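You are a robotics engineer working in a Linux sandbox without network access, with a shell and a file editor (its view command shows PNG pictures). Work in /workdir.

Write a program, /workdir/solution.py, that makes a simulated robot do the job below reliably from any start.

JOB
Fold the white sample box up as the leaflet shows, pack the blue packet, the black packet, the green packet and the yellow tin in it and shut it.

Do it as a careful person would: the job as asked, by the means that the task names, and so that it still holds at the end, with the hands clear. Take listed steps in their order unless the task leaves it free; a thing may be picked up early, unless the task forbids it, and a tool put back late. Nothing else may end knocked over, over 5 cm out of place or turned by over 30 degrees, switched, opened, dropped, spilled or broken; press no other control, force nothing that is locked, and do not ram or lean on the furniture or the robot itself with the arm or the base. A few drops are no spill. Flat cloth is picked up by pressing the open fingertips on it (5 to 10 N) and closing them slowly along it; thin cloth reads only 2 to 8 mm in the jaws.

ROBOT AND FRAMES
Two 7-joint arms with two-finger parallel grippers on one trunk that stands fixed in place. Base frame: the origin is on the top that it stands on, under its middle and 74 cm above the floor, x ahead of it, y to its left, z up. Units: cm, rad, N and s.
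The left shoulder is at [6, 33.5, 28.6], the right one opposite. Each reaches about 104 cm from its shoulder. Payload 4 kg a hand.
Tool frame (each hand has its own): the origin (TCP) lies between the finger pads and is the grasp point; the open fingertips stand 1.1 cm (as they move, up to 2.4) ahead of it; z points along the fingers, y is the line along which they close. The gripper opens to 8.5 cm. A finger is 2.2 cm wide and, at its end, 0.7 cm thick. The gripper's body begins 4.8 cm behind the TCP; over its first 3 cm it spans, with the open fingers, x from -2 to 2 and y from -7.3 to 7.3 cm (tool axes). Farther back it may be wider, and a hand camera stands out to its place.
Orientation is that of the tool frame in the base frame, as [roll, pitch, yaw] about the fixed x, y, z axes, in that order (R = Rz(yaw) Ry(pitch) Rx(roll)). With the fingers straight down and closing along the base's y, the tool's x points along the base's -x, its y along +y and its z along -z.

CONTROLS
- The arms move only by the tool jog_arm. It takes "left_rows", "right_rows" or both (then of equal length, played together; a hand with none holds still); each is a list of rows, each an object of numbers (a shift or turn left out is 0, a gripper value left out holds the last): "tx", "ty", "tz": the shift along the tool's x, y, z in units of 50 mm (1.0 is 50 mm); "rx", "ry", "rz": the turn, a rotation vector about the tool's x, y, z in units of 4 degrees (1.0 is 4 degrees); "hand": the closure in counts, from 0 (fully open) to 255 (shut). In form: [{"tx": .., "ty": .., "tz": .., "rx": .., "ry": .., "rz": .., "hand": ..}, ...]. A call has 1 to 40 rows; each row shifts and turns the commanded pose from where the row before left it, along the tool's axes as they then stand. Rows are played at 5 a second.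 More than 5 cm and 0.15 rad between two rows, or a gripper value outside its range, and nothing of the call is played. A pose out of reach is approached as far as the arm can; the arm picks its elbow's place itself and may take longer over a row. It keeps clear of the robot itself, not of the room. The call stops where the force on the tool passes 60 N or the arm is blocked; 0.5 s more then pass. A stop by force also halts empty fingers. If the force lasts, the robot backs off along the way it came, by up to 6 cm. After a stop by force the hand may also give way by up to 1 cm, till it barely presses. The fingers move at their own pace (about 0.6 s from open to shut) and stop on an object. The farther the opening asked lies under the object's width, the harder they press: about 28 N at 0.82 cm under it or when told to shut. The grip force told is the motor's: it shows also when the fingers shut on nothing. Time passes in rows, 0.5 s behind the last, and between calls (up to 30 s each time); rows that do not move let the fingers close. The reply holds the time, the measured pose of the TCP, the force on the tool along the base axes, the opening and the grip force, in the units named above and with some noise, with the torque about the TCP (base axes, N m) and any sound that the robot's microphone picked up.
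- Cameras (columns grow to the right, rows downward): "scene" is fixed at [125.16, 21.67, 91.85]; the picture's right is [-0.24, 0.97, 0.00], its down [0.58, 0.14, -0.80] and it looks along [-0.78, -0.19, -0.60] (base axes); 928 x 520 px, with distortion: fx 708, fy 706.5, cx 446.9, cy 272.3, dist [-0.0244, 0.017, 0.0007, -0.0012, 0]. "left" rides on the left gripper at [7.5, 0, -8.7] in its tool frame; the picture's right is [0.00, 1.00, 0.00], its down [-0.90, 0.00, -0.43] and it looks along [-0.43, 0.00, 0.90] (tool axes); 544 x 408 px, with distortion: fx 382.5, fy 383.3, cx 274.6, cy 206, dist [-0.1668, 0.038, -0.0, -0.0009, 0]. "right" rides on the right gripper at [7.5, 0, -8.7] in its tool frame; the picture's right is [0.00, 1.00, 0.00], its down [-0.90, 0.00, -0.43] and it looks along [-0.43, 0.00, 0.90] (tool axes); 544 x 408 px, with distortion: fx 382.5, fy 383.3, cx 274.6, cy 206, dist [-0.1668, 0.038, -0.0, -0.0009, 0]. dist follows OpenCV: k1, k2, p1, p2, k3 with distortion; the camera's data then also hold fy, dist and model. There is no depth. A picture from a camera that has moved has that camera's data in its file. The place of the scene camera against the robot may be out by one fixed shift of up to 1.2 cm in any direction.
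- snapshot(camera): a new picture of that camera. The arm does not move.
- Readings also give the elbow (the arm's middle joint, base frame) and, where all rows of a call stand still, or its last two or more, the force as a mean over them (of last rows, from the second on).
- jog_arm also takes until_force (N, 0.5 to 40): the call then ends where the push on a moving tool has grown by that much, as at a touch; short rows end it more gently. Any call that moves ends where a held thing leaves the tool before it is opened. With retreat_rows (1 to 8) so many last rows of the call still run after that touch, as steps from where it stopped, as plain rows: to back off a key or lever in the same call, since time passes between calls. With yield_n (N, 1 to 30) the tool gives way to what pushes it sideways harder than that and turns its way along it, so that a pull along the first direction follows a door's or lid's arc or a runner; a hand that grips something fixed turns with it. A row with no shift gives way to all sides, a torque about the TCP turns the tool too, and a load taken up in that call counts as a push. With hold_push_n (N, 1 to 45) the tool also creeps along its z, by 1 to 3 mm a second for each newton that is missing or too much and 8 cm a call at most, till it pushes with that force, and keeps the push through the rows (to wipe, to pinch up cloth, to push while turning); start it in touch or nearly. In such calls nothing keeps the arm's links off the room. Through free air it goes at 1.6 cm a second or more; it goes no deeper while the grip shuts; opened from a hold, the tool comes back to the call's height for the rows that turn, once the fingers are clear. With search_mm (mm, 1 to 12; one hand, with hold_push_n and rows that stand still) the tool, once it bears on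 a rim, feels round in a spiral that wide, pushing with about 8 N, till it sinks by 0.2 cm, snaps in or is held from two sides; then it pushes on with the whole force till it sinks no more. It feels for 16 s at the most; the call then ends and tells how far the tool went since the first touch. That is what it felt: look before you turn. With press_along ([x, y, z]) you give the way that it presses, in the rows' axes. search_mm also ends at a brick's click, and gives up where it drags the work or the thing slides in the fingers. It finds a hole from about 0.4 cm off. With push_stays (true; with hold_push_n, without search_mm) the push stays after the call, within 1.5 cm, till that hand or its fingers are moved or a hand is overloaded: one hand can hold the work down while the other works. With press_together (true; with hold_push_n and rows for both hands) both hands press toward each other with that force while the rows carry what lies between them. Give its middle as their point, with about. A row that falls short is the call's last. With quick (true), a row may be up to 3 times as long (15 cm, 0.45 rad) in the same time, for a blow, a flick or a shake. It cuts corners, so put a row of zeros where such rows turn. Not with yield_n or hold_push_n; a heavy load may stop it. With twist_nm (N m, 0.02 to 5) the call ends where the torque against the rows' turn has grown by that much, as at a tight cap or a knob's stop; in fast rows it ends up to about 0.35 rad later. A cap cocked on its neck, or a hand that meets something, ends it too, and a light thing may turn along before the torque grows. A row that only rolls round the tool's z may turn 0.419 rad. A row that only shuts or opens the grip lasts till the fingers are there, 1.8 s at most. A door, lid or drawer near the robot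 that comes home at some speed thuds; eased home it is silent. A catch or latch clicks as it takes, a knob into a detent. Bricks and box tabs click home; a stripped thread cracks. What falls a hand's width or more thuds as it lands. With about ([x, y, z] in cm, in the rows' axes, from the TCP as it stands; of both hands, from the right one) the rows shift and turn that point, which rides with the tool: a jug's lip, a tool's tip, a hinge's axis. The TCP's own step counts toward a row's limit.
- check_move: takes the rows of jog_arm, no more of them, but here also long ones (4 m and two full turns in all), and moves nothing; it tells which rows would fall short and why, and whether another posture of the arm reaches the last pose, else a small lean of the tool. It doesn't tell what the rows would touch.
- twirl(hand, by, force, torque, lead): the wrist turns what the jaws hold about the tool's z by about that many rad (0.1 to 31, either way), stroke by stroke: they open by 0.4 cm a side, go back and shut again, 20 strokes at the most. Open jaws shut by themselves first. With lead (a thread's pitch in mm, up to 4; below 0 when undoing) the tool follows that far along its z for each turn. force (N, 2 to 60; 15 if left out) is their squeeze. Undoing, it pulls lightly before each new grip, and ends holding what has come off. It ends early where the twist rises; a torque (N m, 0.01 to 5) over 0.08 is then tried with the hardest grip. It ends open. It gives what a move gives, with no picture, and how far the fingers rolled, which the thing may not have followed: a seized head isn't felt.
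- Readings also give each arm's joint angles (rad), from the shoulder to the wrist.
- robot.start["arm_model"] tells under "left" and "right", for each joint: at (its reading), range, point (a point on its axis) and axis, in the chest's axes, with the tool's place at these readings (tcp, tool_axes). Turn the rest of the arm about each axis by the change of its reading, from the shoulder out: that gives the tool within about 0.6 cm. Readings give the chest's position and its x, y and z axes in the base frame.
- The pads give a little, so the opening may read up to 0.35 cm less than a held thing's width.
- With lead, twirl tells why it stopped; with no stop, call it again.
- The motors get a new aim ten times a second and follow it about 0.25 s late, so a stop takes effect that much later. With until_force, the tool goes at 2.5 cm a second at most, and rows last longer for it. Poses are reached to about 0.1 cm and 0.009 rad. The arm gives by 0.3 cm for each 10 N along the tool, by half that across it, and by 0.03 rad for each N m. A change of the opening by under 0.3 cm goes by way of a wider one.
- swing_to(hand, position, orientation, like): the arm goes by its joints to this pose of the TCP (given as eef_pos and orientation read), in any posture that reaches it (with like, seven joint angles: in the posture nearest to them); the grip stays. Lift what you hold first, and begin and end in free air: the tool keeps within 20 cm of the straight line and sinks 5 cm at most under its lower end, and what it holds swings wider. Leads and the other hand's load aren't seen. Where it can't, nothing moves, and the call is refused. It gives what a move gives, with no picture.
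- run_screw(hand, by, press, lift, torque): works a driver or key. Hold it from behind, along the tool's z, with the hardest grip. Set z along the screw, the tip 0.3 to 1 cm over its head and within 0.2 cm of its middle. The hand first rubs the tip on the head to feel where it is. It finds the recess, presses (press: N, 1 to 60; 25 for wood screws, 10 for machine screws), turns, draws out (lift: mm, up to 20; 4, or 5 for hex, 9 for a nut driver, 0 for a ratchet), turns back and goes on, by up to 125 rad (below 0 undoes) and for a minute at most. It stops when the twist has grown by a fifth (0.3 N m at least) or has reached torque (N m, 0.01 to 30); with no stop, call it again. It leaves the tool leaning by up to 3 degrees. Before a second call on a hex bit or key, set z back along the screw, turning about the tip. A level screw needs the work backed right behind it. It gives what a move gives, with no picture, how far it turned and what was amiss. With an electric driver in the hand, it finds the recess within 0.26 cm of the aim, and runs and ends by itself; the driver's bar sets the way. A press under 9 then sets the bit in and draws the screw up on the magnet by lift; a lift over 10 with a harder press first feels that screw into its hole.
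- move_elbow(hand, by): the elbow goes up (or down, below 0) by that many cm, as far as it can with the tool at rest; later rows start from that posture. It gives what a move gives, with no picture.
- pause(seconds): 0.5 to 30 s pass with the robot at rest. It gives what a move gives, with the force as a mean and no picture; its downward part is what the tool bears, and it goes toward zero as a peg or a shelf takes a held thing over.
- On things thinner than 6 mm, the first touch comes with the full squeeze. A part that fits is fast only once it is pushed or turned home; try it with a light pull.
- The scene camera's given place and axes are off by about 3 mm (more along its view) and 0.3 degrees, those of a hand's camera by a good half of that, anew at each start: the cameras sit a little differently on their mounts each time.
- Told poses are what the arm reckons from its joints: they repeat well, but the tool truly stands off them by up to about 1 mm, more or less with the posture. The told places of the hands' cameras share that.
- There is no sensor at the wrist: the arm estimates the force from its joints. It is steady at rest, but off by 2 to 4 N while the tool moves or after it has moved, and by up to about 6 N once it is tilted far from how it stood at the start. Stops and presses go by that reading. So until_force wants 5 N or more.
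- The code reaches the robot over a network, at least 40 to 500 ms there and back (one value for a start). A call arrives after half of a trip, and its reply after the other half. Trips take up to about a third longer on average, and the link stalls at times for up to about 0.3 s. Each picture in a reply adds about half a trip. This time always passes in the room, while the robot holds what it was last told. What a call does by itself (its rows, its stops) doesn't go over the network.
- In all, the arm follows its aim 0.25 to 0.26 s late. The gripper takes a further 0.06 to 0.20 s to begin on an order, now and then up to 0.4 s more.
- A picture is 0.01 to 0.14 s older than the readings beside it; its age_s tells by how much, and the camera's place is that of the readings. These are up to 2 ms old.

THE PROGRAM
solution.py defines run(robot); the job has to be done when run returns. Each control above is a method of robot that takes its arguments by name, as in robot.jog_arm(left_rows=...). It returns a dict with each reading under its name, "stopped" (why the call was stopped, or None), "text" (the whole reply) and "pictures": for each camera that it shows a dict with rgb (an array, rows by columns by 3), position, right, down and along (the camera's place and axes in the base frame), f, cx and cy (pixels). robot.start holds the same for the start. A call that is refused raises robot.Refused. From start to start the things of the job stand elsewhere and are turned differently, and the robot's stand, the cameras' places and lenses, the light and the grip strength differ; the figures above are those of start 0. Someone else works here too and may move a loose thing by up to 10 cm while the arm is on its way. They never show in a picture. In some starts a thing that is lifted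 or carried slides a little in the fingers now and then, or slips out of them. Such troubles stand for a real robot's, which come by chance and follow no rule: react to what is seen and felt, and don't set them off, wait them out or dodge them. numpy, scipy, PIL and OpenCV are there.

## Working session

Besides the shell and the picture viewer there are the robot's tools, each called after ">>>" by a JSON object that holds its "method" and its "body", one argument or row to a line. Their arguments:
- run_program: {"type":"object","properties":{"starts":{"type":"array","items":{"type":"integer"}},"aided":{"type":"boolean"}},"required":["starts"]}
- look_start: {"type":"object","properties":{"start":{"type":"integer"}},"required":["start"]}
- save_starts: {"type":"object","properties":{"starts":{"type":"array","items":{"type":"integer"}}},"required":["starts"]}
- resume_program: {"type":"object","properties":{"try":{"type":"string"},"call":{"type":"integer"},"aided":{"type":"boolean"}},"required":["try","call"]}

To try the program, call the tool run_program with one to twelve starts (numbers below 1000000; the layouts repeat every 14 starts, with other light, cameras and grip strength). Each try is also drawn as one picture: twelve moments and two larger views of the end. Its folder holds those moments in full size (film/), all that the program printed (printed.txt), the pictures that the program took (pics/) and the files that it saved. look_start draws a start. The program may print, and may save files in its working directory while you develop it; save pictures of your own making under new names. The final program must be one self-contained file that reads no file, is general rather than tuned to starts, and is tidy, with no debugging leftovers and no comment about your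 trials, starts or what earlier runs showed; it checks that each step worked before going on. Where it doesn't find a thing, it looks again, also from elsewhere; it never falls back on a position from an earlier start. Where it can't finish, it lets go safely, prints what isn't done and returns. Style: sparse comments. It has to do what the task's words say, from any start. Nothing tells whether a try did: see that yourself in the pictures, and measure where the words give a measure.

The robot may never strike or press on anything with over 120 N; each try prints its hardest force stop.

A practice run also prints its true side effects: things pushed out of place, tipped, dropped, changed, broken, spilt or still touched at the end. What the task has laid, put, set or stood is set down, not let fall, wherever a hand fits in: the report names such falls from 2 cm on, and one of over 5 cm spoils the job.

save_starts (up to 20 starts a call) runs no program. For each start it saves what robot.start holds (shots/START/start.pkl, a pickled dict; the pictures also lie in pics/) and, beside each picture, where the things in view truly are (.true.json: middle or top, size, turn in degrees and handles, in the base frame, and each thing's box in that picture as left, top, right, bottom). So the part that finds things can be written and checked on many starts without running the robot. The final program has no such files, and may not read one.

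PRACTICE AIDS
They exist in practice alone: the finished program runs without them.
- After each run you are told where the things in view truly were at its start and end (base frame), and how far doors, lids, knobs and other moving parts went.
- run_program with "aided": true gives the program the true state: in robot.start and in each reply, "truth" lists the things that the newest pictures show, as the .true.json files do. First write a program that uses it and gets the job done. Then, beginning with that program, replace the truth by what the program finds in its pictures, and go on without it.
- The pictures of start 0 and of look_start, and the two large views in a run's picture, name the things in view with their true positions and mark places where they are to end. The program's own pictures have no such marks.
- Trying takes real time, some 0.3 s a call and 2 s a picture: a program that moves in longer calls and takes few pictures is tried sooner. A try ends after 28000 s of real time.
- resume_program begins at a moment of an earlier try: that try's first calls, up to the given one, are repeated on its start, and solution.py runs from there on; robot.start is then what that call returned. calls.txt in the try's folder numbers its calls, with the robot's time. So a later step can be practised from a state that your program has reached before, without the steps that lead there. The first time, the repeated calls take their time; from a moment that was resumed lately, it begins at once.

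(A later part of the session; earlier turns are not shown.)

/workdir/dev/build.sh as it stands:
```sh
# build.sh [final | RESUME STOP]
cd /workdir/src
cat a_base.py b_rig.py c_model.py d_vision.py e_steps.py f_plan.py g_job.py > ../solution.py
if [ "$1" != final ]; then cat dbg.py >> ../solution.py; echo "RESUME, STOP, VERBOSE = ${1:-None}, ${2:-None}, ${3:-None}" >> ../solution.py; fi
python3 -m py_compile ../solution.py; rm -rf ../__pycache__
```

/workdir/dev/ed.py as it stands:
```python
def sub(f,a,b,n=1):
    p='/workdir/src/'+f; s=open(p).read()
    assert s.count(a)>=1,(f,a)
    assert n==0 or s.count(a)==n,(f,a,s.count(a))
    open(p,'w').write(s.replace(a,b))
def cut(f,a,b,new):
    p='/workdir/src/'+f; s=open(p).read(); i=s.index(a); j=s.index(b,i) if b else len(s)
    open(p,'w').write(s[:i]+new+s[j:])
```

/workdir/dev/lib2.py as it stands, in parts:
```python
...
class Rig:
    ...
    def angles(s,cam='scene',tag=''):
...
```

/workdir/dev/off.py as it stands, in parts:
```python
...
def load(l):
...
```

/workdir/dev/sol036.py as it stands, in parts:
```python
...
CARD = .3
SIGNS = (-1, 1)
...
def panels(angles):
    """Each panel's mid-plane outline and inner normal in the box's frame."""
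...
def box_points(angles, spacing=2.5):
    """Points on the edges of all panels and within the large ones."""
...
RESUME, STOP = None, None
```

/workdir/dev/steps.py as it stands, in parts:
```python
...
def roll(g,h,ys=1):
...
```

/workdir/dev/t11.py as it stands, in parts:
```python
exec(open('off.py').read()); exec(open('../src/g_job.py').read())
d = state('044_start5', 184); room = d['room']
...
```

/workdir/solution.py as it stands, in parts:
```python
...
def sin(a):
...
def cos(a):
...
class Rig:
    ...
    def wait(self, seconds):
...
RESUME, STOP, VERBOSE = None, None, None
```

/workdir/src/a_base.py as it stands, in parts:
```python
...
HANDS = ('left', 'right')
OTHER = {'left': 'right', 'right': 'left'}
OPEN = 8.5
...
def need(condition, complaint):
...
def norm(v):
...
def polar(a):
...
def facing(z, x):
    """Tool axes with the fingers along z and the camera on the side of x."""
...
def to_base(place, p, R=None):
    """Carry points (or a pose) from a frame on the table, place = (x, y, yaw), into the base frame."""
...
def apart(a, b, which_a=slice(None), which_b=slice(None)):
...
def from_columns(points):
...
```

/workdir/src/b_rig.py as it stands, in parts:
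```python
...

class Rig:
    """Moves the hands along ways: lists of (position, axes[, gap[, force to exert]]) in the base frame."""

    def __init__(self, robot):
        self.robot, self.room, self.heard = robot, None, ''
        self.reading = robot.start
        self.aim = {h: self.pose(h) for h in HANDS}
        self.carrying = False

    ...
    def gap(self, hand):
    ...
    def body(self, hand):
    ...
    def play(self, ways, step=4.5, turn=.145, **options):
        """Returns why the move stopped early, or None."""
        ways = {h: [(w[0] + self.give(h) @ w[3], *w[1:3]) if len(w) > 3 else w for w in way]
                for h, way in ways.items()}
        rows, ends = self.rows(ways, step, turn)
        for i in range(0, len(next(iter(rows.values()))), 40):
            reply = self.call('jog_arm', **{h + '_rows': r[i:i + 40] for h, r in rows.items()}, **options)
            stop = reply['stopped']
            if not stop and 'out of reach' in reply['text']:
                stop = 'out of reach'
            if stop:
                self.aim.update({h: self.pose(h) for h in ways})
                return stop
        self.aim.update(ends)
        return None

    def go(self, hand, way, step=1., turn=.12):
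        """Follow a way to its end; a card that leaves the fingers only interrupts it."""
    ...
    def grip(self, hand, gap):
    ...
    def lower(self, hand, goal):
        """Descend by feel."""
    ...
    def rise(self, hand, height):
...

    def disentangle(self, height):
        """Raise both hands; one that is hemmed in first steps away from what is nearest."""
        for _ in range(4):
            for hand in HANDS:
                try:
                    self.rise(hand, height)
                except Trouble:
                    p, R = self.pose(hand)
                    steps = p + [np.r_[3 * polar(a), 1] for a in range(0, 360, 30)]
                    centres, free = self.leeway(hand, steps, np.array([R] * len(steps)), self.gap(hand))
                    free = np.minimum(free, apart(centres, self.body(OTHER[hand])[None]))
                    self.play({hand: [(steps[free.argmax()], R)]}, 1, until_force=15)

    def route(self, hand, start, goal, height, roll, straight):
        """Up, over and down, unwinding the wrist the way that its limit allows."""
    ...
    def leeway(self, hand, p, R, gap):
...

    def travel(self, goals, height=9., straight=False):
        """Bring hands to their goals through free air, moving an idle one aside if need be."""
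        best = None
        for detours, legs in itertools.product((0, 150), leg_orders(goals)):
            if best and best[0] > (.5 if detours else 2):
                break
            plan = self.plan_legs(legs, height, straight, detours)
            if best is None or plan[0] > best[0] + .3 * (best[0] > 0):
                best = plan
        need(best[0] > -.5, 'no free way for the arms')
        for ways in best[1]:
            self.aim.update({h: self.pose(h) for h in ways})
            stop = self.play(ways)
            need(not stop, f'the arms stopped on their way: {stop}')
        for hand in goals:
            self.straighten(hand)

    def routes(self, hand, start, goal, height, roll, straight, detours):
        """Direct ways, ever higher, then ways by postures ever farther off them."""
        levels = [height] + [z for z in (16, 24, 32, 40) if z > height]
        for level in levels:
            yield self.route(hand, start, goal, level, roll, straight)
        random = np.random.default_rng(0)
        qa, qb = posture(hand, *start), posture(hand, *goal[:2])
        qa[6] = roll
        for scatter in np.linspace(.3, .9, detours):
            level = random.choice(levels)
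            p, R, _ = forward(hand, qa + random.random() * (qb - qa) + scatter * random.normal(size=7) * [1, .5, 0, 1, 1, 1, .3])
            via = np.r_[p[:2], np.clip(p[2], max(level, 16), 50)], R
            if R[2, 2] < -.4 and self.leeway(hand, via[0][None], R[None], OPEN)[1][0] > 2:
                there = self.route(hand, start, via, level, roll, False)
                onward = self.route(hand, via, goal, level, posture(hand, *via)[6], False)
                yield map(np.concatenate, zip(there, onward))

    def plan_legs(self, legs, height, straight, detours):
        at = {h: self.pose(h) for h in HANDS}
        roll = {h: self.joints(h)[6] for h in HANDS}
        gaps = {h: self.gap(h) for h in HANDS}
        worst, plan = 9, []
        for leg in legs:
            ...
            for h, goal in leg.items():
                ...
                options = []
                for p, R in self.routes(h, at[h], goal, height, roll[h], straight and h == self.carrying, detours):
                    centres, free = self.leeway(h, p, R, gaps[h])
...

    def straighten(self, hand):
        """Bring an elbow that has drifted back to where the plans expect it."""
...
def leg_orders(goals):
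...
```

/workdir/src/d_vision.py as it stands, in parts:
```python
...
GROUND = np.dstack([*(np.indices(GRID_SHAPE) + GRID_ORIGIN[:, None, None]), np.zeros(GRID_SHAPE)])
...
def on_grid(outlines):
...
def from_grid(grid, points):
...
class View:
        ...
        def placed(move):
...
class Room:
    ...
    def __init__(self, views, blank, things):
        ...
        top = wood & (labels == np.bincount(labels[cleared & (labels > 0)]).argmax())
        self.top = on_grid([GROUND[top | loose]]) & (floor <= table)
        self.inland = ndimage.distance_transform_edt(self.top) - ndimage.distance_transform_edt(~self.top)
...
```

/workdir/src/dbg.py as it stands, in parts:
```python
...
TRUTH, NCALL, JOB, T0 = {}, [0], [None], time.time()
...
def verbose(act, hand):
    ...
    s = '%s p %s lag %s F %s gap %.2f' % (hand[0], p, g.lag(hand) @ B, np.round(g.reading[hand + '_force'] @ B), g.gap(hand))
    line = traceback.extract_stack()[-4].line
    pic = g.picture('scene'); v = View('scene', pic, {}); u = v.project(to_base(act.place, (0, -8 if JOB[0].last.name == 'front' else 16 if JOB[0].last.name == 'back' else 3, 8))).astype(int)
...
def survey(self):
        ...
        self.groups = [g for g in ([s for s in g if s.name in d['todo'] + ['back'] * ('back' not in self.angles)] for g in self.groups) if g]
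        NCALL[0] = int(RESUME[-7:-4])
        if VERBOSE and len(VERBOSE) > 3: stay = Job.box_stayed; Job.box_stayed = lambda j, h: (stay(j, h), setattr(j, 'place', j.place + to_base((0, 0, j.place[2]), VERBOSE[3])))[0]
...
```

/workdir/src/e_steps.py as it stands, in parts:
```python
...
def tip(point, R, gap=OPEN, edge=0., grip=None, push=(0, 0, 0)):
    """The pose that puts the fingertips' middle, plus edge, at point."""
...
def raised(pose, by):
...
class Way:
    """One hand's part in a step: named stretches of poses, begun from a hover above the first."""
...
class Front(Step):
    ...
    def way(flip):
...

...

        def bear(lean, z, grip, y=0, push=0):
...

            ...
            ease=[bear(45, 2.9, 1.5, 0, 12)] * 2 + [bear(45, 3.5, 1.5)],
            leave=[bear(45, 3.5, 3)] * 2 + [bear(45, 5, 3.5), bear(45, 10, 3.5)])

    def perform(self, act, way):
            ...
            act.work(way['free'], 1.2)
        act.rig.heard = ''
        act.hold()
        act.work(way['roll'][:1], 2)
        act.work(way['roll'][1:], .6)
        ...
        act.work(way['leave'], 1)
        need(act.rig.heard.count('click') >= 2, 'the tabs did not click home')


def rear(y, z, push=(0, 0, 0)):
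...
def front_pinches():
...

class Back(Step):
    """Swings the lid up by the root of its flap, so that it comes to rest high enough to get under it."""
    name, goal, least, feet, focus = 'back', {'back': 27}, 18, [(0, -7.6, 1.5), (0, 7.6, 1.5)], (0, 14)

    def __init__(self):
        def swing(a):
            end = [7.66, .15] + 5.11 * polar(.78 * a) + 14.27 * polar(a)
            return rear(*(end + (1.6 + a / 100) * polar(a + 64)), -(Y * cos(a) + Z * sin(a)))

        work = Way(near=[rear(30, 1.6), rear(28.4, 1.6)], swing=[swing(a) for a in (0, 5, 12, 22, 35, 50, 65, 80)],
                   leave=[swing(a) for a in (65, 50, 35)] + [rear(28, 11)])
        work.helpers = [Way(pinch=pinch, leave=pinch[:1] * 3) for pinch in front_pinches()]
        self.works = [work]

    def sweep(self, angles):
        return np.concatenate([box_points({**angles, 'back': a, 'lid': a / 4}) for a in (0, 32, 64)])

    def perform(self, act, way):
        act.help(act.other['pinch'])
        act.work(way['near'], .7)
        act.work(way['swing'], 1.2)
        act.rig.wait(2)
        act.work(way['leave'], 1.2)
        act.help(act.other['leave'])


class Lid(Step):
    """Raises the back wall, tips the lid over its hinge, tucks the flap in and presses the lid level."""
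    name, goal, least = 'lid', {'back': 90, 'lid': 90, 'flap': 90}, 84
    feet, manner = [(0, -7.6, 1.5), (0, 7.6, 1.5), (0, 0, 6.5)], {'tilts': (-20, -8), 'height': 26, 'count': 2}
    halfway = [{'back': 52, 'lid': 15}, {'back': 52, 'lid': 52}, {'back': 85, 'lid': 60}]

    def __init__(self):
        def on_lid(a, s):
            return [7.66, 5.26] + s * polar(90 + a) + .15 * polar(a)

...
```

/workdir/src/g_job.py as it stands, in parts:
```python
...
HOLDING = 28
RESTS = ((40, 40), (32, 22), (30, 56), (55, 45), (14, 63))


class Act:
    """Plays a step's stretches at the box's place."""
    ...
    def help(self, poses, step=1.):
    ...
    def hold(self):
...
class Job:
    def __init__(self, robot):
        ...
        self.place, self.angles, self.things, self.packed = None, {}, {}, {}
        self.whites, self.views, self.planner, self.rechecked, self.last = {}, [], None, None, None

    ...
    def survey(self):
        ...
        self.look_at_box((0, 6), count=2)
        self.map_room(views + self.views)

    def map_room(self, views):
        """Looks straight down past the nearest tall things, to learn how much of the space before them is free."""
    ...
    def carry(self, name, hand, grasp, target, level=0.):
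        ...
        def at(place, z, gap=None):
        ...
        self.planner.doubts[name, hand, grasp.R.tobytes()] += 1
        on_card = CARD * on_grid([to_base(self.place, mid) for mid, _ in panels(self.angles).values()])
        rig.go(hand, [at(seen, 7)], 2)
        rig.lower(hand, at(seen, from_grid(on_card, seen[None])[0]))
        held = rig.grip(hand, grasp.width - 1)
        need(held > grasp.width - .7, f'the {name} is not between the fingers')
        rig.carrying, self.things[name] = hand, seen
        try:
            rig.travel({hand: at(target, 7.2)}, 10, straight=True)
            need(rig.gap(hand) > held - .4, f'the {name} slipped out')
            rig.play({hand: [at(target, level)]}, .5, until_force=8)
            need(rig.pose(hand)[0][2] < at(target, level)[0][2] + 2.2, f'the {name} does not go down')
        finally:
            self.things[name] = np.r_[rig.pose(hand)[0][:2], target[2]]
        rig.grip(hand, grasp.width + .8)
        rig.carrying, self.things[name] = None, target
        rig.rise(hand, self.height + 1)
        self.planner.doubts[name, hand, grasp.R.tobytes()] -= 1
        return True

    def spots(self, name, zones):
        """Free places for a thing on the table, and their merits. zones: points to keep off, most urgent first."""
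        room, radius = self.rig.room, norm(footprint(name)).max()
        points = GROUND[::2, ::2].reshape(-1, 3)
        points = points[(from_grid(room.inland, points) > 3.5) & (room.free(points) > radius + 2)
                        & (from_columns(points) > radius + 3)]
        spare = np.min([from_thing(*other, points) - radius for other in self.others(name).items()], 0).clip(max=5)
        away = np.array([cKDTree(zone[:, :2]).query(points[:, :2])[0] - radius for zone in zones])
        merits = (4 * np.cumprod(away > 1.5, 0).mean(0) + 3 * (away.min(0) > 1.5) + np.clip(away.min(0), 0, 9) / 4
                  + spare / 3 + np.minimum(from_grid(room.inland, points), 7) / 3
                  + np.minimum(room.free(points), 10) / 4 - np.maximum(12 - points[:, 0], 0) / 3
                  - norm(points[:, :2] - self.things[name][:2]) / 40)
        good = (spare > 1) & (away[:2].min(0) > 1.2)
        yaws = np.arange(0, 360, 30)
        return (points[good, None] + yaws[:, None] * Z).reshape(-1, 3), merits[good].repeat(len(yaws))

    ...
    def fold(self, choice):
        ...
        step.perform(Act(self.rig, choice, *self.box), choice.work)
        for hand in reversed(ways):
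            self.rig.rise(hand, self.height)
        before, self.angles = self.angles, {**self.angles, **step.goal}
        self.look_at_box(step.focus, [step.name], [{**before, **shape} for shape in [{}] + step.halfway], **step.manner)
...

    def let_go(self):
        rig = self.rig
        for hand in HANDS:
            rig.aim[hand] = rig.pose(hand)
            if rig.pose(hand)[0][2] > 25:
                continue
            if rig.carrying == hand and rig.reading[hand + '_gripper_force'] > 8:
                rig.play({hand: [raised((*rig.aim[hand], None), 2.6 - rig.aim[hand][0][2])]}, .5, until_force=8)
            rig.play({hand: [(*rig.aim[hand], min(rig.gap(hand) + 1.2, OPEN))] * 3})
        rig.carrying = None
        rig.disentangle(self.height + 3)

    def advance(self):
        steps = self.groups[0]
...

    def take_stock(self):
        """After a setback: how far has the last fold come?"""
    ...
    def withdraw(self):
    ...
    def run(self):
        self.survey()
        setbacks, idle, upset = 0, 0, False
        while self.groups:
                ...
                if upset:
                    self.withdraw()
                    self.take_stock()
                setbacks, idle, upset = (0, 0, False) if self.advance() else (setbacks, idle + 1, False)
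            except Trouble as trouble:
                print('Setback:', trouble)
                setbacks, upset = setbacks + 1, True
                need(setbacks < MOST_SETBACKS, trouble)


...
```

View /workdir/dev/v.png

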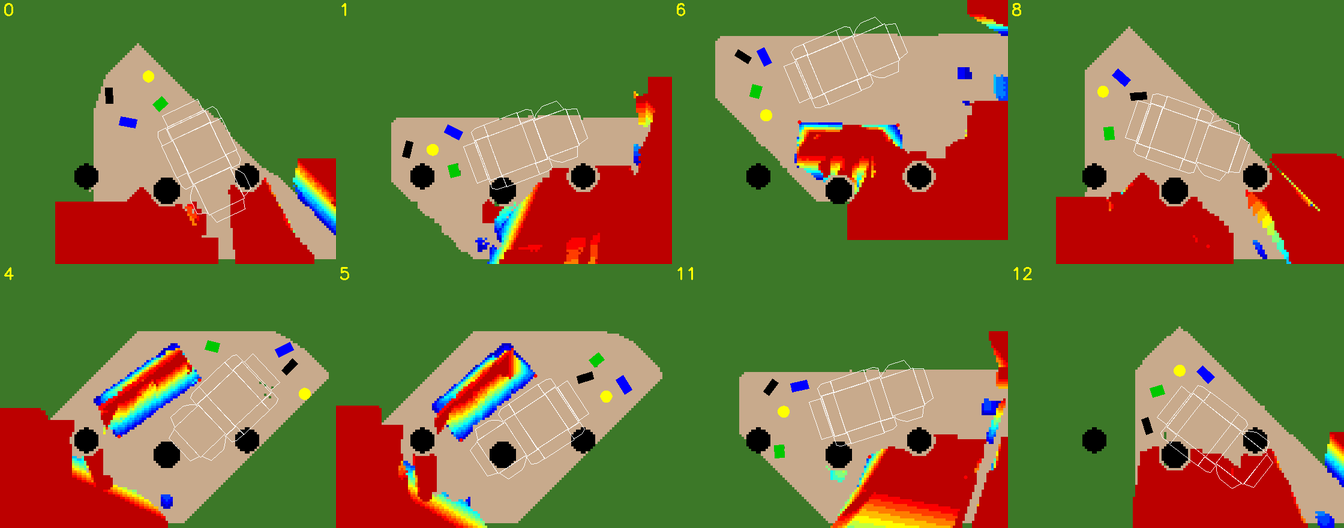

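```bash
cd /workdir/src; python3 - <<'E'
exec(open('../dev/ed.py').read())
sub('d_vision.py',"self.top = on_grid([GROUND[top | loose]]) & (floor <= table)","self.top = ndimage.binary_fill_holes(on_grid([GROUND[top | loose]]) & (floor <= table))")
cut('b_rig.py',"    def travel(self","    def routes",'''    def travel(self, goals, height=9.):
        """Bring hands to their goals through free air. What falls short is planned anew, then in another way."""
        for attempt in range(5):
            for ways in self.plan(goals, height, attempt):
                self.aim.update({h: self.pose(h) for h in ways})
                stop = self.play(ways)
                if stop:
                    break
            if stop != SHORT_OF:
                break
            for hand in goals:
                self.straighten(hand)
        need(not stop, f'the arms stopped on their way: {stop}')
        for hand in goals:
            self.straighten(hand)

    def plan(self, goals, height, attempt):
        """The legs of a journey, on which an idle hand is moved aside if need be."""
        best, orders = None, list(leg_orders(goals))
        orders = orders[-2:] if attempt > 1 else orders
        for detours, legs in itertools.product((0, 150), orders):
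            if best and best[0] > (.5 if detours else 2):
                break
            plan = self.plan_legs(legs, height, detours, max(attempt - 2, 0))
            if best is None or plan[0] > best[0] + .3 * (best[0] > 0):
                best = plan
        need(best[0] > -.5, 'no free way for the arms')
        return best[1]

''')
sub('b_rig.py',"stop = 'out of reach'","stop = SHORT_OF")
sub('b_rig.py',"if not stop and 'out of reach' in reply['text']:","if not stop and SHORT_OF in reply['text']:")
sub('b_rig.py',"class Rig:","SHORT_OF = 'out of reach'\n\n\nclass Rig:")
sub('b_rig.py','''    def routes(self, hand, start, goal, height, roll, straight, detours):
        """Direct ways, ever higher, then ways by postures ever farther off them."""
        levels = [height] + [z for z in (16, 24, 32, 40) if z > height]
        for level in levels:
            yield self.route(hand, start, goal, level, roll, straight)
        random = np.random.default_rng(0)
''','''    def routes(self, hand, start, goal, height, roll, detours, variant):
        """Direct ways, ever higher, then ways by postures ever farther off them. A load goes straight if it can."""
        levels = [height] + [z for z in (16, 24, 32, 40) if z > height]
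        for level in levels[-variant:]:
            yield self.route(hand, start, goal, level, roll, hand == self.carrying)
        random = np.random.default_rng(variant)
''')
sub('b_rig.py',"def plan_legs(self, legs, height, straight, detours):","def plan_legs(self, legs, height, detours, variant):")
sub('b_rig.py',"self.routes(h, at[h], goal, height, roll[h], straight and h == self.carrying, detours)","self.routes(h, at[h], goal, height, roll[h], detours, variant)")
sub('b_rig.py',"""    def disentangle(self, height):
        \"\"\"Raise both hands; one that is hemmed in first steps away from what is nearest.\"\"\"
        for _ in range(4):
            for hand in HANDS:
                try:
                    self.rise(hand, height)
                except Trouble:
                    p, R = self.pose(hand)
                    steps = p + [np.r_[3 * polar(a), 1] for a in range(0, 360, 30)]
                    centres, free = self.leeway(hand, steps, np.array([R] * len(steps)), self.gap(hand))
                    free = np.minimum(free, apart(centres, self.body(OTHER[hand])[None]))
                    self.play({hand: [(steps[free.argmax()], R)]}, 1, until_force=15)
""","""    def disentangle(self, height, hands=HANDS):
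        \"\"\"Raise the hands; where one is hemmed in, the higher one steps away from what is nearest.\"\"\"
        for hand in list(hands) * 4:
            try:
                self.rise(hand, height)
            except Trouble:
                mover = max(hands, key=lambda h: self.pose(h)[0][2] + 3 * (h == hand))
                p, R = self.aim[mover] = self.pose(mover)
                steps = p + [np.r_[3 * polar(a), 1] for a in range(0, 360, 30)]
                centres, free = self.leeway(mover, steps, np.array([R] * len(steps)), self.gap(mover))
                free = np.minimum(free, apart(centres, self.body(OTHER[mover])[None]))
                self.play({mover: [(steps[free.argmax()], R)]}, 1, until_force=15)
""")
sub('b_rig.py',"self.carrying = False","self.carrying = None")
# front
sub('e_steps.py',"bear(45, 10, 3.5)])","bear(45, 9, 3.5), bear(45, 11, 3.5, -3)])")
sub('e_steps.py',"""        act.rig.heard = ''
        act.hold()
""","""        stands = act.angles.get('front', 0) > self.least  # it does so only on its tabs
        if not stands:
            act.rig.heard = ''
        act.hold()
""")
sub('e_steps.py',"need(act.rig.heard.count('click') >= 2, 'the tabs","need(stands or act.rig.heard.count('click') >= 2, 'the tabs")
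# job
sub('g_job.py',"""        for hand in reversed(ways):
            self.rig.rise(hand, self.height)
""","""        self.rig.disentangle(self.height, list(reversed(ways)))
""")
cut('g_job.py',"        on_card = CARD *","    def spots",'''        on_card = CARD * on_grid([to_base(self.place, mid) for mid, _ in panels(self.angles).values()])
        lying = from_grid(on_card, seen[None])[0]
        rig.go(hand, [at(seen, 7)], 2)
        rig.lower(hand, at(seen, lying))
        held = rig.grip(hand, grasp.width - 1)
        need(held > grasp.width - .7, f'the {name} is not between the fingers')
        rig.carrying, self.things[name] = hand, seen
        self.load = Load(name, grasp, held, seen, lying)
        self.set_down(target, level)
        self.planner.doubts[name, hand, grasp.R.tobytes()] -= 1
        return True

    def still_held(self):
        hand = self.rig.carrying
        if self.rig.gap(hand) > self.load.gap - .4 and self.rig.reading[hand + '_gripper_force'] > 8:
            return True
        self.things[self.load.name] = np.r_[self.rig.pose(hand)[0][:2], self.load.source[2]]
        self.rig.carrying = None
        return False

    def set_down(self, place, level):
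        rig, hand, (name, grasp, *_) = self.rig, self.rig.carrying, self.load
        pose = placed(place, [(grasp.p + level * Z, grasp.R, None)])[0]
        rig.travel({hand: raised(pose, 7)}, 10)
        need(self.still_held(), f'the {name} slipped out')
        rig.play({hand: [pose]}, .5, until_force=8)
        need(self.still_held(), f'the {name} slipped out')
        need(rig.pose(hand)[0][2] < pose[0][2] + 1.2, f'the {name} does not go down')
        rig.grip(hand, grasp.width + .8)
        rig.carrying, self.things[name] = None, place
        rig.rise(hand, self.height + 1)

''')
cut('g_job.py',"    def let_go","    def advance",'''    def let_go(self):
        """A load goes back to where it lay."""
        rig = self.rig
        if rig.carrying and self.still_held():
            self.set_down(self.load.source, self.load.level)
        for hand in HANDS:
            rig.aim[hand] = rig.pose(hand)
            if rig.pose(hand)[0][2] < 25:
                rig.play({hand: [(*rig.aim[hand], min(rig.gap(hand) + 1.2, OPEN))] * 3})
        rig.disentangle(self.height + 3)

''')
sub('g_job.py',"RESTS = ((40, 40), (32, 22), (30, 56), (55, 45), (14, 63))\n","RESTS = ((40, 40), (32, 22), (30, 56), (55, 45), (14, 63))\nLoad = namedtuple('Load', 'name grasp gap source level')\n")
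sub('g_job.py',"self.whites, self.views, self.planner, self.rechecked, self.last = {}, [], None, None, None","self.whites, self.views, self.surveyed = {}, [], False\n        self.planner = self.rechecked = self.last = self.load = None")
sub('g_job.py',"""        self.survey()
        setbacks""","""        setbacks""")
sub('g_job.py',"""                    self.withdraw()
                    self.take_stock()
""","""                    self.withdraw()
                if not self.surveyed:
                    self.survey()
                elif upset:
                    self.take_stock()
""")
sub('g_job.py',"        self.map_room(views + self.views)\n","        self.map_room(views + self.views)\n        self.surveyed = True\n")
sub('g_job.py',"""        merits = (4 * np.cumprod""","""        line = np.linspace(self.things[name] * [1, 1, 0], points, 12)[2:-2] + 14 * Z
        barred = np.minimum(room.free(line), from_columns(line)).min(0) < 4
        merits = (4 * np.cumprod""")
sub('g_job.py',"""                  - norm(points[:, :2] - self.things[name][:2]) / 40)""","""                  - norm(points[:, :2] - self.things[name][:2]) / 40 - 2 * barred)""")
sub('dbg.py',"NCALL[0] = int(RESUME[-7:-4])","NCALL[0] = int(RESUME[-7:-4]); self.surveyed = True")
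E
grep -n "straight" *.py | cut -c1-150; grep -h "FOLD back" -A1 ../runs/044*/log.txt | cut -c1-150
```

```text
b_rig.py:138:    def route(self, hand, start, goal, height, roll, straight):
b_rig.py:147:        p = line if straight else np.c_[p[:, :2], line[:, 2]]
b_rig.py:170:                self.straighten(hand)
b_rig.py:173:            self.straighten(hand)
b_rig.py:189:        """Direct ways, ever higher, then ways by postures ever farther off them. A load goes straight if it can."""
b_rig.py:231:    def straighten(self, hand):
g_job.py:103:        """Looks straight down past the nearest tall things, to learn how much of the space before them is free."""
[453 1298s 939r] FOLD back right 0 0
   look at [  19.1  -19.9 -116.2] err [-0.13  0.15] -0.2 m0.99 n1 back=3 | bw=8 fw=89 iw=91 llwng=95 l=-2 lf=64 rlwng=93 wt=88
--
[474 1355s 982r] FOLD back right 0 1
   look at [  19.   -19.8 -117. ] err [-0.06 -0.13] -0.0 m0.98 n1 back=27 | bw=27 fw=89 iw=92 llwng=95 lf=65 rlwng=93 wt=88
--
[457 1338s 949r] FOLD back left 0 1
   look at [ 37.  -43.6 -22.4] err [ 0.21 -0.02] 0.6 m0.97 n1 back=0 | bw=5 fw=90 iw=96 llwng=95 l=-1 lf=64 rlwng=96 wt=82
--
[477 1390s 984r] FOLD back left 0 1
   look at [ 36.8 -43.8 -23.1] err [ 0.03 -0.31] -0.1 m0.91 n1 back=27 | bw=27 fw=90 iw=98 llwng=95 lf=65 rlwng=96 wt=80
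```

```bash
cd /workdir/src; python3 - <<'E'
exec(open('../dev/ed.py').read())
sub('g_job.py',"""        rig.play({hand: [pose]}, .5, until_force=8)
        need(self.still_held(), f'the {name} slipped out')
""","""        for _ in range(2):
            if rig.pose(hand)[0][2] > pose[0][2] + .8:
                rig.play({hand: [pose]}, .5, until_force=8)
        need(self.still_held(), f'the {name} slipped out')
""")
sub('g_job.py',"""        rig = self.rig
        if rig.carrying and""","""        rig = self.rig
        rig.wait(.5)
        if rig.carrying and""")
open('dbg.py','a').write('''
_work = Act.work
def work(self, poses, step=1.):
    if VERBOSE and JOB[0].last.name == 'back' and len(poses) > 5:
        for p in poses: _work(self, [p], step)
    else: _work(self, poses, step)
Act.work = work
''')
E
sed -i "s/line = traceback.extract_stack()\[-4\].line/line = [f.line for f in traceback.extract_stack() if f.name == 'perform'][-1]/" dbg.py
sh ../dev/build.sh "'/workdir/runs/044_start4/state453.pkl'" "'back'" "(('back',),('front','side','inner','top','ear','wing'),1)"; tail -1 ../solution.py
```

```text
RESUME, STOP, VERBOSE = '/workdir/runs/044_start4/state453.pkl', 'back', (('back',),('front','side','inner','top','ear','wing'),1)
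```

>>> {"method": "resume_program", "body": {
  "try": "044_start4",
  "call": 453,
  "aided": true
}}

```text
start 4: the program ran to its end; ended at 1376 s after 43 calls; force stops 1, the hardest at 60 N; side effects: none; picture: runs/045_start4/film.png
truly, at the start (base frame, cm): white sample box middle [23.4, -28.4, 0.2], turned 43.0 degrees; blue packet middle [43.9, -49.1, 1.0], turned -65.0 degrees; white sample box inside top [23.3, -28.2, 0.3], turned 43.0 degrees; black packet middle [36.5, -51.3, 0.9], turned -43.0 degrees; green packet middle [45.0, -19.1, 1.0], turned 74.0 degrees; yellow tin middle [25.6, -57.4, 0.9], turned 0.0 degrees; leaflet middle [27.0, 8.3, 13.3], turned -55.0 degrees; white sample box right front ear middle [38.6, -28.1, 0.2], turned to -0.0 degrees (shut 90.0, open 0.0); white sample box inner wall middle [34.4, -40.0, 0.2], turned to -0.0 degrees (shut 90.0, open 0.0); white sample box wall top middle [32.4, -37.9, 0.2], turned to -0.0 degrees (shut 90.0, open 0.0); white sample box front wall middle [30.4, -35.8, 0.2], turned to -0.0 degrees (shut 90.0, open 0.0); white sample box right side middle [31.6, -20.7, 0.2], turned to -0.0 degrees (shut 90.0, open 0.0); white sample box right back ear middle [24.5, -13.3, 0.2], turned to 0.0 degrees (shut 90.0, open 0.0); white sample box right lid wing middle [16.9, -6.7, 0.2], turned to 0.0 degrees (shut 90.0, open 0.0); white sample box left side middle [15.3, -36.1, 0.2], turned to 0.0 degrees (shut 90.0, open 0.0); white sample box back wall middle [16.4, -20.9, 0.2], turned to -0.0 degrees (shut 90.0, open 0.0)
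truly, at the end (base frame, cm): white sample box middle [18.9, -19.8, 0.2], turned -116.0 degrees; blue packet middle [18.2, -15.4, 1.3], turned -25.0 degrees; white sample box inside top [19.1, -19.9, 0.3], turned -116.0 degrees; black packet middle [19.9, -24.1, 1.2], turned -26.0 degrees; green packet middle [14.7, -21.0, 1.3], turned -26.0 degrees; yellow tin middle [23.8, -19.2, 1.2], turned -28.0 degrees; white sample box right lid wing middle [33.5, -36.0, 2.4], turned to 92.7 degrees (shut 90.0, open 0.0); white sample box lid flap middle [44.0, -32.2, 2.5], turned to 64.3 degrees (shut 90.0, open 0.0); white sample box lid middle [36.8, -28.6, 0.5], turned to -1.2 degrees (shut 90.0, open 0.0); white sample box left lid wing middle [40.6, -21.5, 2.4], turned to 94.7 degrees (shut 90.0, open 0.0); white sample box right back ear middle [23.0, -28.4, 2.7], turned to 87.1 degrees (shut 90.0, open 0.0); white sample box back wall middle [28.1, -24.3, 0.2], turned to 2.1 degrees (shut 90.0, open 0.0); white sample box left back ear middle [28.2, -17.9, 2.7], turned to 86.7 degrees (shut 90.0, open 0.0)
truly, parts that move: white sample box right front ear turns from 90 (shut) to 0 (open) degrees: -0 at the start, -26.9 to 156.4 on the way, 89.6 at the end; white sample box inner wall turns from 90 (shut) to 0 (open) degrees: -0 at the start, -0 to 101.5 on the way, 91.8 at the end; white sample box wall top turns from 90 (shut) to 0 (open) degrees: -0 at the start, -0.9 to 97.4 on the way, 87.3 at the end; white sample box front wall turns from 90 (shut) to 0 (open) degrees: -0 at the start, -0.6 to 90.6 on the way, 89.4 at the end; white sample box right side turns from 90 (shut) to 0 (open) degrees: -0 at the start, -0 to 146 on the way, 89.1 at the end; white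 sample box right back ear turns from 90 (shut) to 0 (open) degrees: 0 at the start, -26.9 to 156.1 on the way, 87.1 at the end; white sample box right lid wing turns from 90 (shut) to 0 (open) degrees: 0 at the start, 0 to 164.8 on the way, 92.7 at the end; white sample box left side turns from 90 (shut) to 0 (open) degrees: 0 at the start, 0 to 148.1 on the way, 89.1 at the end
```

```bash
cd /workdir; cut -c1-170 runs/045_start4/log.txt
```

```text
[453 1298s 842r] FOLD back right 0 0
      462 [pinch]) l p [-0.03 -7.35  4.98] lag [0.03 0.02 0.03] F [-0. -1.  1.] gap 0.97 | lf=64 | [0.07 0.02] 0
      464 [near] r p [ 0.03 29.86  2.05] lag [-0.03  0.02 -0.09] F [-2. -1.  2.] gap 8.50 | lf=64 | [0.07 0.02] 0
      466 [swing] r p [ 0.07 29.16  2.02] lag [-0.07 -0.01 -0.09] F [-1.  0.  0.] gap 8.50 | lf=72 | [ 0.12 -0.07] 0
      468 [swing] r p [ 0.06 28.95  3.73] lag [-0.06  0.02 -0.11] F [-1.  0.  0.] gap 8.50 | l=3 lf=74 | [0.07 0.02] 0
      470 [swing] r p [ 0.09 28.43  6.04] lag [-0.09  0.05 -0.09] F [-1. -1.  1.] gap 8.50 | l=6 lf=72 | [0.07 0.02] 0
      472 [swing] r p [ 0.03 27.34  9.24] lag [-0.03 -0.03 -0.09] F [-2.  0.  2.] gap 8.50 | l=10 lf=72 | [0.07 0.02] 0
      474 [swing] r p [ 0.02 25.04 13.02] lag [-0.02 -0.04 -0.09] F [-2. -0.  2.] gap 8.50 | l=14 lf=76 | [0.07 0.02] 0
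      476 [swing] r p [ 0.01 21.42 16.59] lag [-0.01 -0.04 -0.06] F [-1. -1.  2.] gap 8.50 | l=14 lf=64 | [0.07 0.02] 0
      478 [swing] r p [ 0.02 17.04 19.23] lag [-0.01 -0.09 -0.13] F [-2. -1.  2.] gap 8.50 | bw=2 l=14 lf=64 | [0.07 0.02] 0
      480 [swing] r p [-0.   12.11 20.54] lag [ 0.01 -0.09 -0.08] F [-2. -0.  1.] gap 8.50 | bw=2 l=14 lf=64 | [0.07 0.02] 0
      483 [leave] r p [-0.01 29.5  11.43] lag [ 0.01 -0.02 -0.07] F [-2. -1.  1.] gap 8.50 | bw=2 l=-1 lf=64 | [0.07 0.02] 0
      485 [leave]) l p [-0.03 -7.34  4.96] lag [0.03 0.01 0.05] F [-0. -1.  1.] gap 3.49 | bw=2 l=-1 lf=64 | [0.07 0.02] 0
   look at [  19.   -19.7 -116.6] err [-0.15 -0.02] -0.6 m0.99 n1 back=0 | bw=2 fw=89 iw=92 llwng=95 l=-1 lf=64 rlwng=93 wt=87
## Setback: the fold stands at only 0 degrees
   look at [  19.   -19.8 -116.4] err [-0.06 -0.02] -0.4 m0.98 n2 back=0 | bw=2 fw=89 iw=92 llwng=95 l=-1 lf=64 rlwng=93 wt=87
## The box is folded, packed and shut.
END 927r bw=2 fw=89 iw=92 lbe=87 lfe=90 llwng=95 ls=89 l=-1 lf=64 rbe=87 rfe=90 rlwng=93 rs=89 wt=87
```

View /workdir/runs/045_start4/shots0.png

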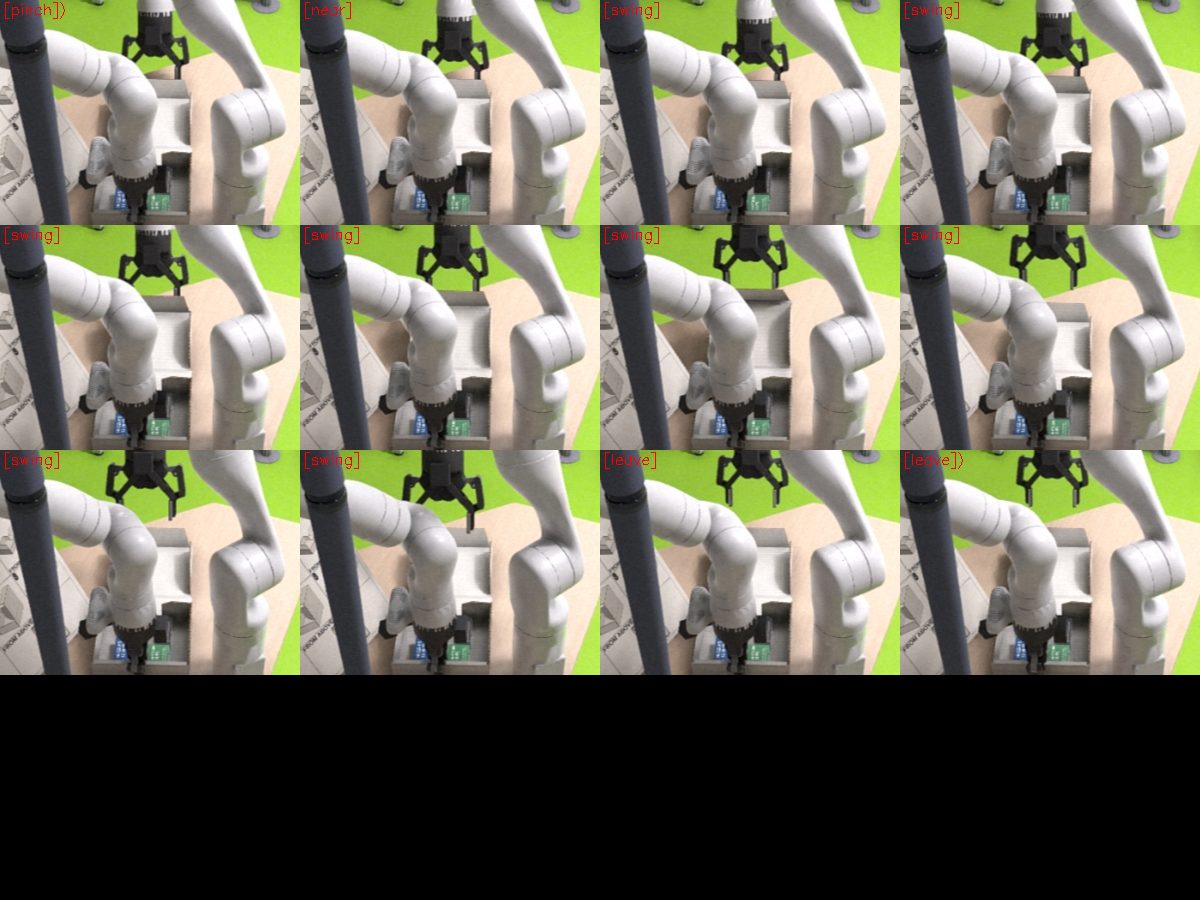

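```bash
cd /workdir/src; python3 - <<'E'
exec(open('../dev/ed.py').read())
sub('e_steps.py',"return rear(*(end + (1.6 + a / 100) * polar(a + 64)), -(Y * cos(a) + Z * sin(a)))","return rear(*(end + 1.6 * polar(a + 72 + min(a, 35) / 2)), -(Y * cos(a) + Z * sin(a)))")
sub('dbg.py',"""    if VERBOSE and JOB[0].last.name == 'back' and len(poses) > 5:
        for p in poses: _work(self, [p], step)
""","""    if VERBOSE and JOB[0].last.name == 'back' and len(poses) > 5:
        poses = [(p[0] + OFF * p[3], *p[1:]) for p in poses]; _work(self, poses[:5], step); _work(self, poses[5:], step)
""")
E
sh ../dev/build.sh "'/workdir/runs/044_start4/state453.pkl'" "'back'" "(('back',),('front','side','inner','top','ear','wing'),1)"; echo "OFF=-.3" >> ../solution.py
```

```text
(no output)
```

>>> {"method": "resume_program", "body": {
  "try": "044_start4",
  "call": 453,
  "aided": true
}}

```text
start 4: the program ran to its end; ended at 1368 s after 31 calls; force stops 0; side effects: none; picture: runs/046_start4/film.png
truly, at the start (base frame, cm): white sample box middle [23.4, -28.4, 0.2], turned 43.0 degrees; blue packet middle [43.9, -49.1, 1.0], turned -65.0 degrees; white sample box inside top [23.3, -28.2, 0.3], turned 43.0 degrees; black packet middle [36.5, -51.3, 0.9], turned -43.0 degrees; green packet middle [45.0, -19.1, 1.0], turned 74.0 degrees; yellow tin middle [25.6, -57.4, 0.9], turned 0.0 degrees; leaflet middle [27.0, 8.3, 13.3], turned -55.0 degrees; white sample box right front ear middle [38.6, -28.1, 0.2], turned to -0.0 degrees (shut 90.0, open 0.0); white sample box inner wall middle [34.4, -40.0, 0.2], turned to -0.0 degrees (shut 90.0, open 0.0); white sample box wall top middle [32.4, -37.9, 0.2], turned to -0.0 degrees (shut 90.0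, open 0.0); white sample box front wall middle [30.4, -35.8, 0.2], turned to -0.0 degrees (shut 90.0, open 0.0); white sample box right side middle [31.6, -20.7, 0.2], turned to -0.0 degrees (shut 90.0, open 0.0); white sample box right back ear middle [24.5, -13.3, 0.2], turned to 0.0 degrees (shut 90.0, open 0.0); white sample box right lid wing middle [16.9, -6.7, 0.2], turned to 0.0 degrees (shut 90.0, open 0.0); white sample box left side middle [15.3, -36.1, 0.2], turned to 0.0 degrees (shut 90.0, open 0.0); white sample box back wall middle [16.4, -20.9, 0.2], turned to -0.0 degrees (shut 90.0, open 0.0)
truly, at the end (base frame, cm): white sample box middle [19.0, -19.9, 0.2], turned -116.0 degrees; blue packet middle [18.3, -15.4, 1.3], turned -25.0 degrees; white sample box inside top [19.2, -19.9, 0.3], turned -116.0 degrees; black packet middle [19.9, -24.1, 1.2], turned -26.0 degrees; green packet middle [14.8, -21.0, 1.3], turned -25.0 degrees; yellow tin middle [23.8, -19.2, 1.2], turned -28.0 degrees; white sample box lid flap middle [43.8, -32.0, 4.2], turned to 64.4 degrees (shut 90.0, open 0.0); white sample box right lid wing middle [33.4, -35.9, 3.2], turned to 92.7 degrees (shut 90.0, open 0.0); white sample box lid middle [36.9, -28.6, 1.3], turned to 4.7 degrees (shut 90.0, open 0.0); white sample box left lid wing middle [40.5, -21.4, 3.2], turned to 94.8 degrees (shut 90.0, open 0.0); white sample box right back ear middle [23.2, -28.4, 2.7], turned to 87.1 degrees (shut 90.0, open 0.0); white sample box back wall middle [28.2, -24.3, 0.3], turned to 2.5 degrees (shut 90.0, open 0.0); white sample box left back ear middle [28.3, -17.9, 2.7], turned to 86.7 degrees (shut 90.0, open 0.0); white sample box right side middle [15.2, -27.7, 2.7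], turned to 89.1 degrees (shut 90.0, open 0.0)
truly, parts that move: white sample box right front ear turns from 90 (shut) to 0 (open) degrees: -0 at the start, -0 to 89.6 on the way, 89.6 at the end; white sample box inner wall turns from 90 (shut) to 0 (open) degrees: -0 at the start, -0 to 92.3 on the way, 91.4 at the end; white sample box wall top turns from 90 (shut) to 0 (open) degrees: -0 at the start, -0 to 88.3 on the way, 87.8 at the end; white sample box front wall turns from 90 (shut) to 0 (open) degrees: -0 at the start, -0 to 89.6 on the way, 89.4 at the end; white sample box right side turns from 90 (shut) to 0 (open) degrees: -0 at the start, -0 to 89.1 on the way, 89.1 at the end; white sample box right back ear turns from 90 (shut) to 0 (open) degrees: 0 at the start, 0 to 87.2 on the way, 87.1 at the end; white sample box right lid wing turns from 90 (shut) to 0 (open) degrees: 0 at the start, 0 to 92.7 on the way, 92.7 at the end; white sample box left side turns from 90 (shut) to 0 (open) degrees: 0 at the start, 0 to 89.1 on the way, 89.1 at the end
```

```bash
cd /workdir; cut -c1-170 runs/046_start4/log.txt | grep -v "pinch\|leave"; echo "OFF=.4" >> solution.py
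```

```text
[453 1298s 1r] FOLD back right 0 0
      464 [near] r p [-0.01 29.81  1.99] lag [ 0.01  0.06 -0.03] F [-2. -0.  2.] gap 8.50 | lf=64 | [0.03 0.11] 0
      466 [swing] r p [ 0.02 24.64 12.55] lag [-0.02  0.01 -0.06] F [-2.  1.  3.] gap 8.50 | l=18 lf=83 | [0.07 0.02] 0
      468 [swing] r p [ 0.04 12.43 19.6 ] lag [-0.03  0.01  0.03] F [-2.  0.  1.] gap 8.50 | bw=2 l=18 lf=83 | [0.03 0.11] 0
   look at [  19.1  -19.8 -116. ] err [-0.1   0.04] 0.0 m0.98 n1 back=1 | bw=2 fw=89 iw=91 llwng=95 l=5 lf=64 rlwng=93 wt=88
## Setback: the fold stands at only 1 degrees
   look at [  19.1  -19.8 -116.3] err [-0.08  0.06] -0.3 m0.98 n2 back=2 | bw=2 fw=89 iw=91 llwng=95 l=5 lf=64 rlwng=93 wt=88
## The box is folded, packed and shut.
END 76r bw=2 fw=89 iw=91 lbe=87 lfe=90 llwng=95 ls=89 l=5 lf=64 rbe=87 rfe=90 rlwng=93 rs=89 wt=88
```

>>> {"method": "resume_program", "body": {
  "try": "044_start4",
  "call": 453,
  "aided": true
}}

```text
start 4: the program ran to its end; ended at 1367 s after 31 calls; force stops 0; side effects: none; picture: runs/047_start4/film.png
truly, at the start (base frame, cm): white sample box middle [23.4, -28.4, 0.2], turned 43.0 degrees; blue packet middle [43.9, -49.1, 1.0], turned -65.0 degrees; white sample box inside top [23.3, -28.2, 0.3], turned 43.0 degrees; black packet middle [36.5, -51.3, 0.9], turned -43.0 degrees; green packet middle [45.0, -19.1, 1.0], turned 74.0 degrees; yellow tin middle [25.6, -57.4, 0.9], turned 0.0 degrees; leaflet middle [27.0, 8.3, 13.3], turned -55.0 degrees; white sample box right front ear middle [38.6, -28.1, 0.2], turned to -0.0 degrees (shut 90.0, open 0.0); white sample box inner wall middle [34.4, -40.0, 0.2], turned to -0.0 degrees (shut 90.0, open 0.0); white sample box wall top middle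 [32.4, -37.9, 0.2], turned to -0.0 degrees (shut 90.0, open 0.0); white sample box front wall middle [30.4, -35.8, 0.2], turned to -0.0 degrees (shut 90.0, open 0.0); white sample box right side middle [31.6, -20.7, 0.2], turned to -0.0 degrees (shut 90.0, open 0.0); white sample box right back ear middle [24.5, -13.3, 0.2], turned to 0.0 degrees (shut 90.0, open 0.0); white sample box right lid wing middle [16.9, -6.7, 0.2], turned to 0.0 degrees (shut 90.0, open 0.0); white sample box left side middle [15.3, -36.1, 0.2], turned to 0.0 degrees (shut 90.0, open 0.0); white sample box back wall middle [16.4, -20.9, 0.2], turned to -0.0 degrees (shut 90.0, open 0.0)
truly, at the end (base frame, cm): white sample box middle [19.0, -19.8, 0.2], turned -116.0 degrees; blue packet middle [18.3, -15.4, 1.3], turned -25.0 degrees; white sample box inside top [19.2, -19.9, 0.3], turned -116.0 degrees; black packet middle [20.0, -24.2, 1.2], turned -26.0 degrees; green packet middle [14.8, -21.0, 1.3], turned -25.0 degrees; yellow tin middle [23.9, -19.2, 1.2], turned -28.0 degrees; white sample box lid flap middle [44.0, -32.0, 3.3], turned to 64.4 degrees (shut 90.0, open 0.0); white sample box right lid wing middle [33.5, -35.9, 2.7], turned to 92.7 degrees (shut 90.0, open 0.0); white sample box lid middle [36.9, -28.6, 0.8], turned to 5.0 degrees (shut 90.0, open 0.0); white sample box left lid wing middle [40.6, -21.4, 2.7], turned to 94.8 degrees (shut 90.0, open 0.0); white sample box right back ear middle [23.2, -28.4, 2.8], turned to 87.1 degrees (shut 90.0, open 0.0); white sample box back wall middle [28.2, -24.3, 0.2], turned to -0.2 degrees (shut 90.0, open 0.0); white sample box left back ear middle [28.3, -17.9, 2.8], turned to 86.7 degrees (shut 90.0, open 0.0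); white sample box right side middle [15.2, -27.7, 2.7], turned to 89.1 degrees (shut 90.0, open 0.0)
truly, parts that move: white sample box right front ear turns from 90 (shut) to 0 (open) degrees: -0 at the start, -0 to 89.6 on the way, 89.6 at the end; white sample box inner wall turns from 90 (shut) to 0 (open) degrees: -0 at the start, -0 to 92.2 on the way, 91.4 at the end; white sample box wall top turns from 90 (shut) to 0 (open) degrees: -0 at the start, -0 to 88.3 on the way, 87.8 at the end; white sample box front wall turns from 90 (shut) to 0 (open) degrees: -0 at the start, -0 to 89.6 on the way, 89.4 at the end; white sample box right side turns from 90 (shut) to 0 (open) degrees: -0 at the start, -0 to 89.1 on the way, 89.1 at the end; white sample box right back ear turns from 90 (shut) to 0 (open) degrees: 0 at the start, 0 to 87.2 on the way, 87.1 at the end; white sample box right lid wing turns from 90 (shut) to 0 (open) degrees: 0 at the start, 0 to 92.7 on the way, 92.7 at the end; white sample box left side turns from 90 (shut) to 0 (open) degrees: 0 at the start, 0 to 89.1 on the way, 89.1 at the end
```

```bash
cd /workdir; cut -c1-170 runs/047_start4/log.txt | grep -v "pinch\|leave"
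```

```text
[453 1298s 1r] FOLD back right 0 0
      464 [near] r p [ 0.06 29.88  1.98] lag [-0.06 -0.   -0.02] F [-2. -0.  1.] gap 8.50 | lf=64 | [0.03 0.11] 0
      466 [swing] r p [-0.02 24.13 12.11] lag [ 0.02 -0.06 -0.02] F [-2.  1.  3.] gap 8.50 | l=23 lf=94 | [0.07 0.02] 0
      468 [swing] r p [-0.17 12.35 18.98] lag [ 0.17 -0.03 -0.04] F [-1. -2.  3.] gap 8.50 | l=23 lf=94 | [0.03 0.11] 0
   look at [  19.1  -19.7 -116. ] err [-0.11  0.01] -0.0 m0.99 n1 back=0 | fw=89 iw=91 llwng=95 l=5 lf=64 rlwng=93 wt=88
## Setback: the fold stands at only 0 degrees
   look at [  19.1  -19.8 -116. ] err [0.   0.01] -0.0 m0.98 n2 back=1 | fw=89 iw=91 llwng=95 l=5 lf=64 rlwng=93 wt=88
## The box is folded, packed and shut.
END 67r fw=89 iw=91 lbe=87 lfe=90 llwng=95 ls=89 l=5 lf=64 rbe=87 rfe=90 rlwng=93 rs=89 wt=88
```

```bash
cd /workdir/src; cp e_steps.py ../dev/e_steps_044.py; python3 - <<'E'
exec(open('../dev/ed.py').read())
cut('e_steps.py',"class Back(Step):","class Lid(Step):",'''class Back(Step):
    """Swings the lid up by its flap, pulled taut, so that it comes to rest high enough to get under it."""
    name, goal, least, feet, focus = 'back', {'back': 29}, 18, [(0, -7.6, 1.5), (0, 7.6, 1.5)], (0, 14)

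    def __init__(self):
        def swing(a, flip, grip=0, pull=3, depth=1.4):
            flap = np.r_[0, polar(72 + .53 * a)]
            root = np.r_[0, [7.66, .15] + 19.38 * polar(a)]
            return tip(root + depth * flap, facing(-flap, flip * X), 0, grip=grip, push=np.r_[0, pull * polar(a)])

        self.works = [Way(
            hover=4,
            near=[swing(0, f, 4, 0, 5.5), swing(0, f, 4, 0)],
            pinch=[swing(0, f, gap, 0) for gap in (2, 0, 0, 0)],
            swing=[swing(a, f) for a in (0, 10, 20, 30, 40, 50, 60, 68)],
            leave=[swing(a, f, pull=1) for a in (55, 42, 30)] + [swing(30, f, 4, 0)] * 3 + [swing(30, f, 4, 0, 6)])
            for f in SIGNS]
        for work in self.works:
            work.helpers = [Way(pinch=pinch, leave=pinch[:1] * 3) for pinch in front_pinches()]

    def sweep(self, angles):
        return np.concatenate([box_points({**angles, 'back': a}) for a in (0, 34, 68)])

    def perform(self, act, way):
        act.help(act.other['pinch'])
        act.work(way['near'], .7)
        act.work(way['pinch'])
        need(act.rig.gap(act.worker) > .12, 'the flap is not between the fingers')
        act.work(way['swing'], 1)
        act.rig.wait(2)
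        act.work(way['leave'], 1.2)
        act.help(act.other['leave'])


''')
cut('dbg.py',"\n_work = Act.work",None,"")
E
sh ../dev/build.sh "'/workdir/runs/044_start4/state453.pkl'" "None" "(('back',),('front','side','inner','top','ear','wing'),2)"
```

```text
(no output)
```

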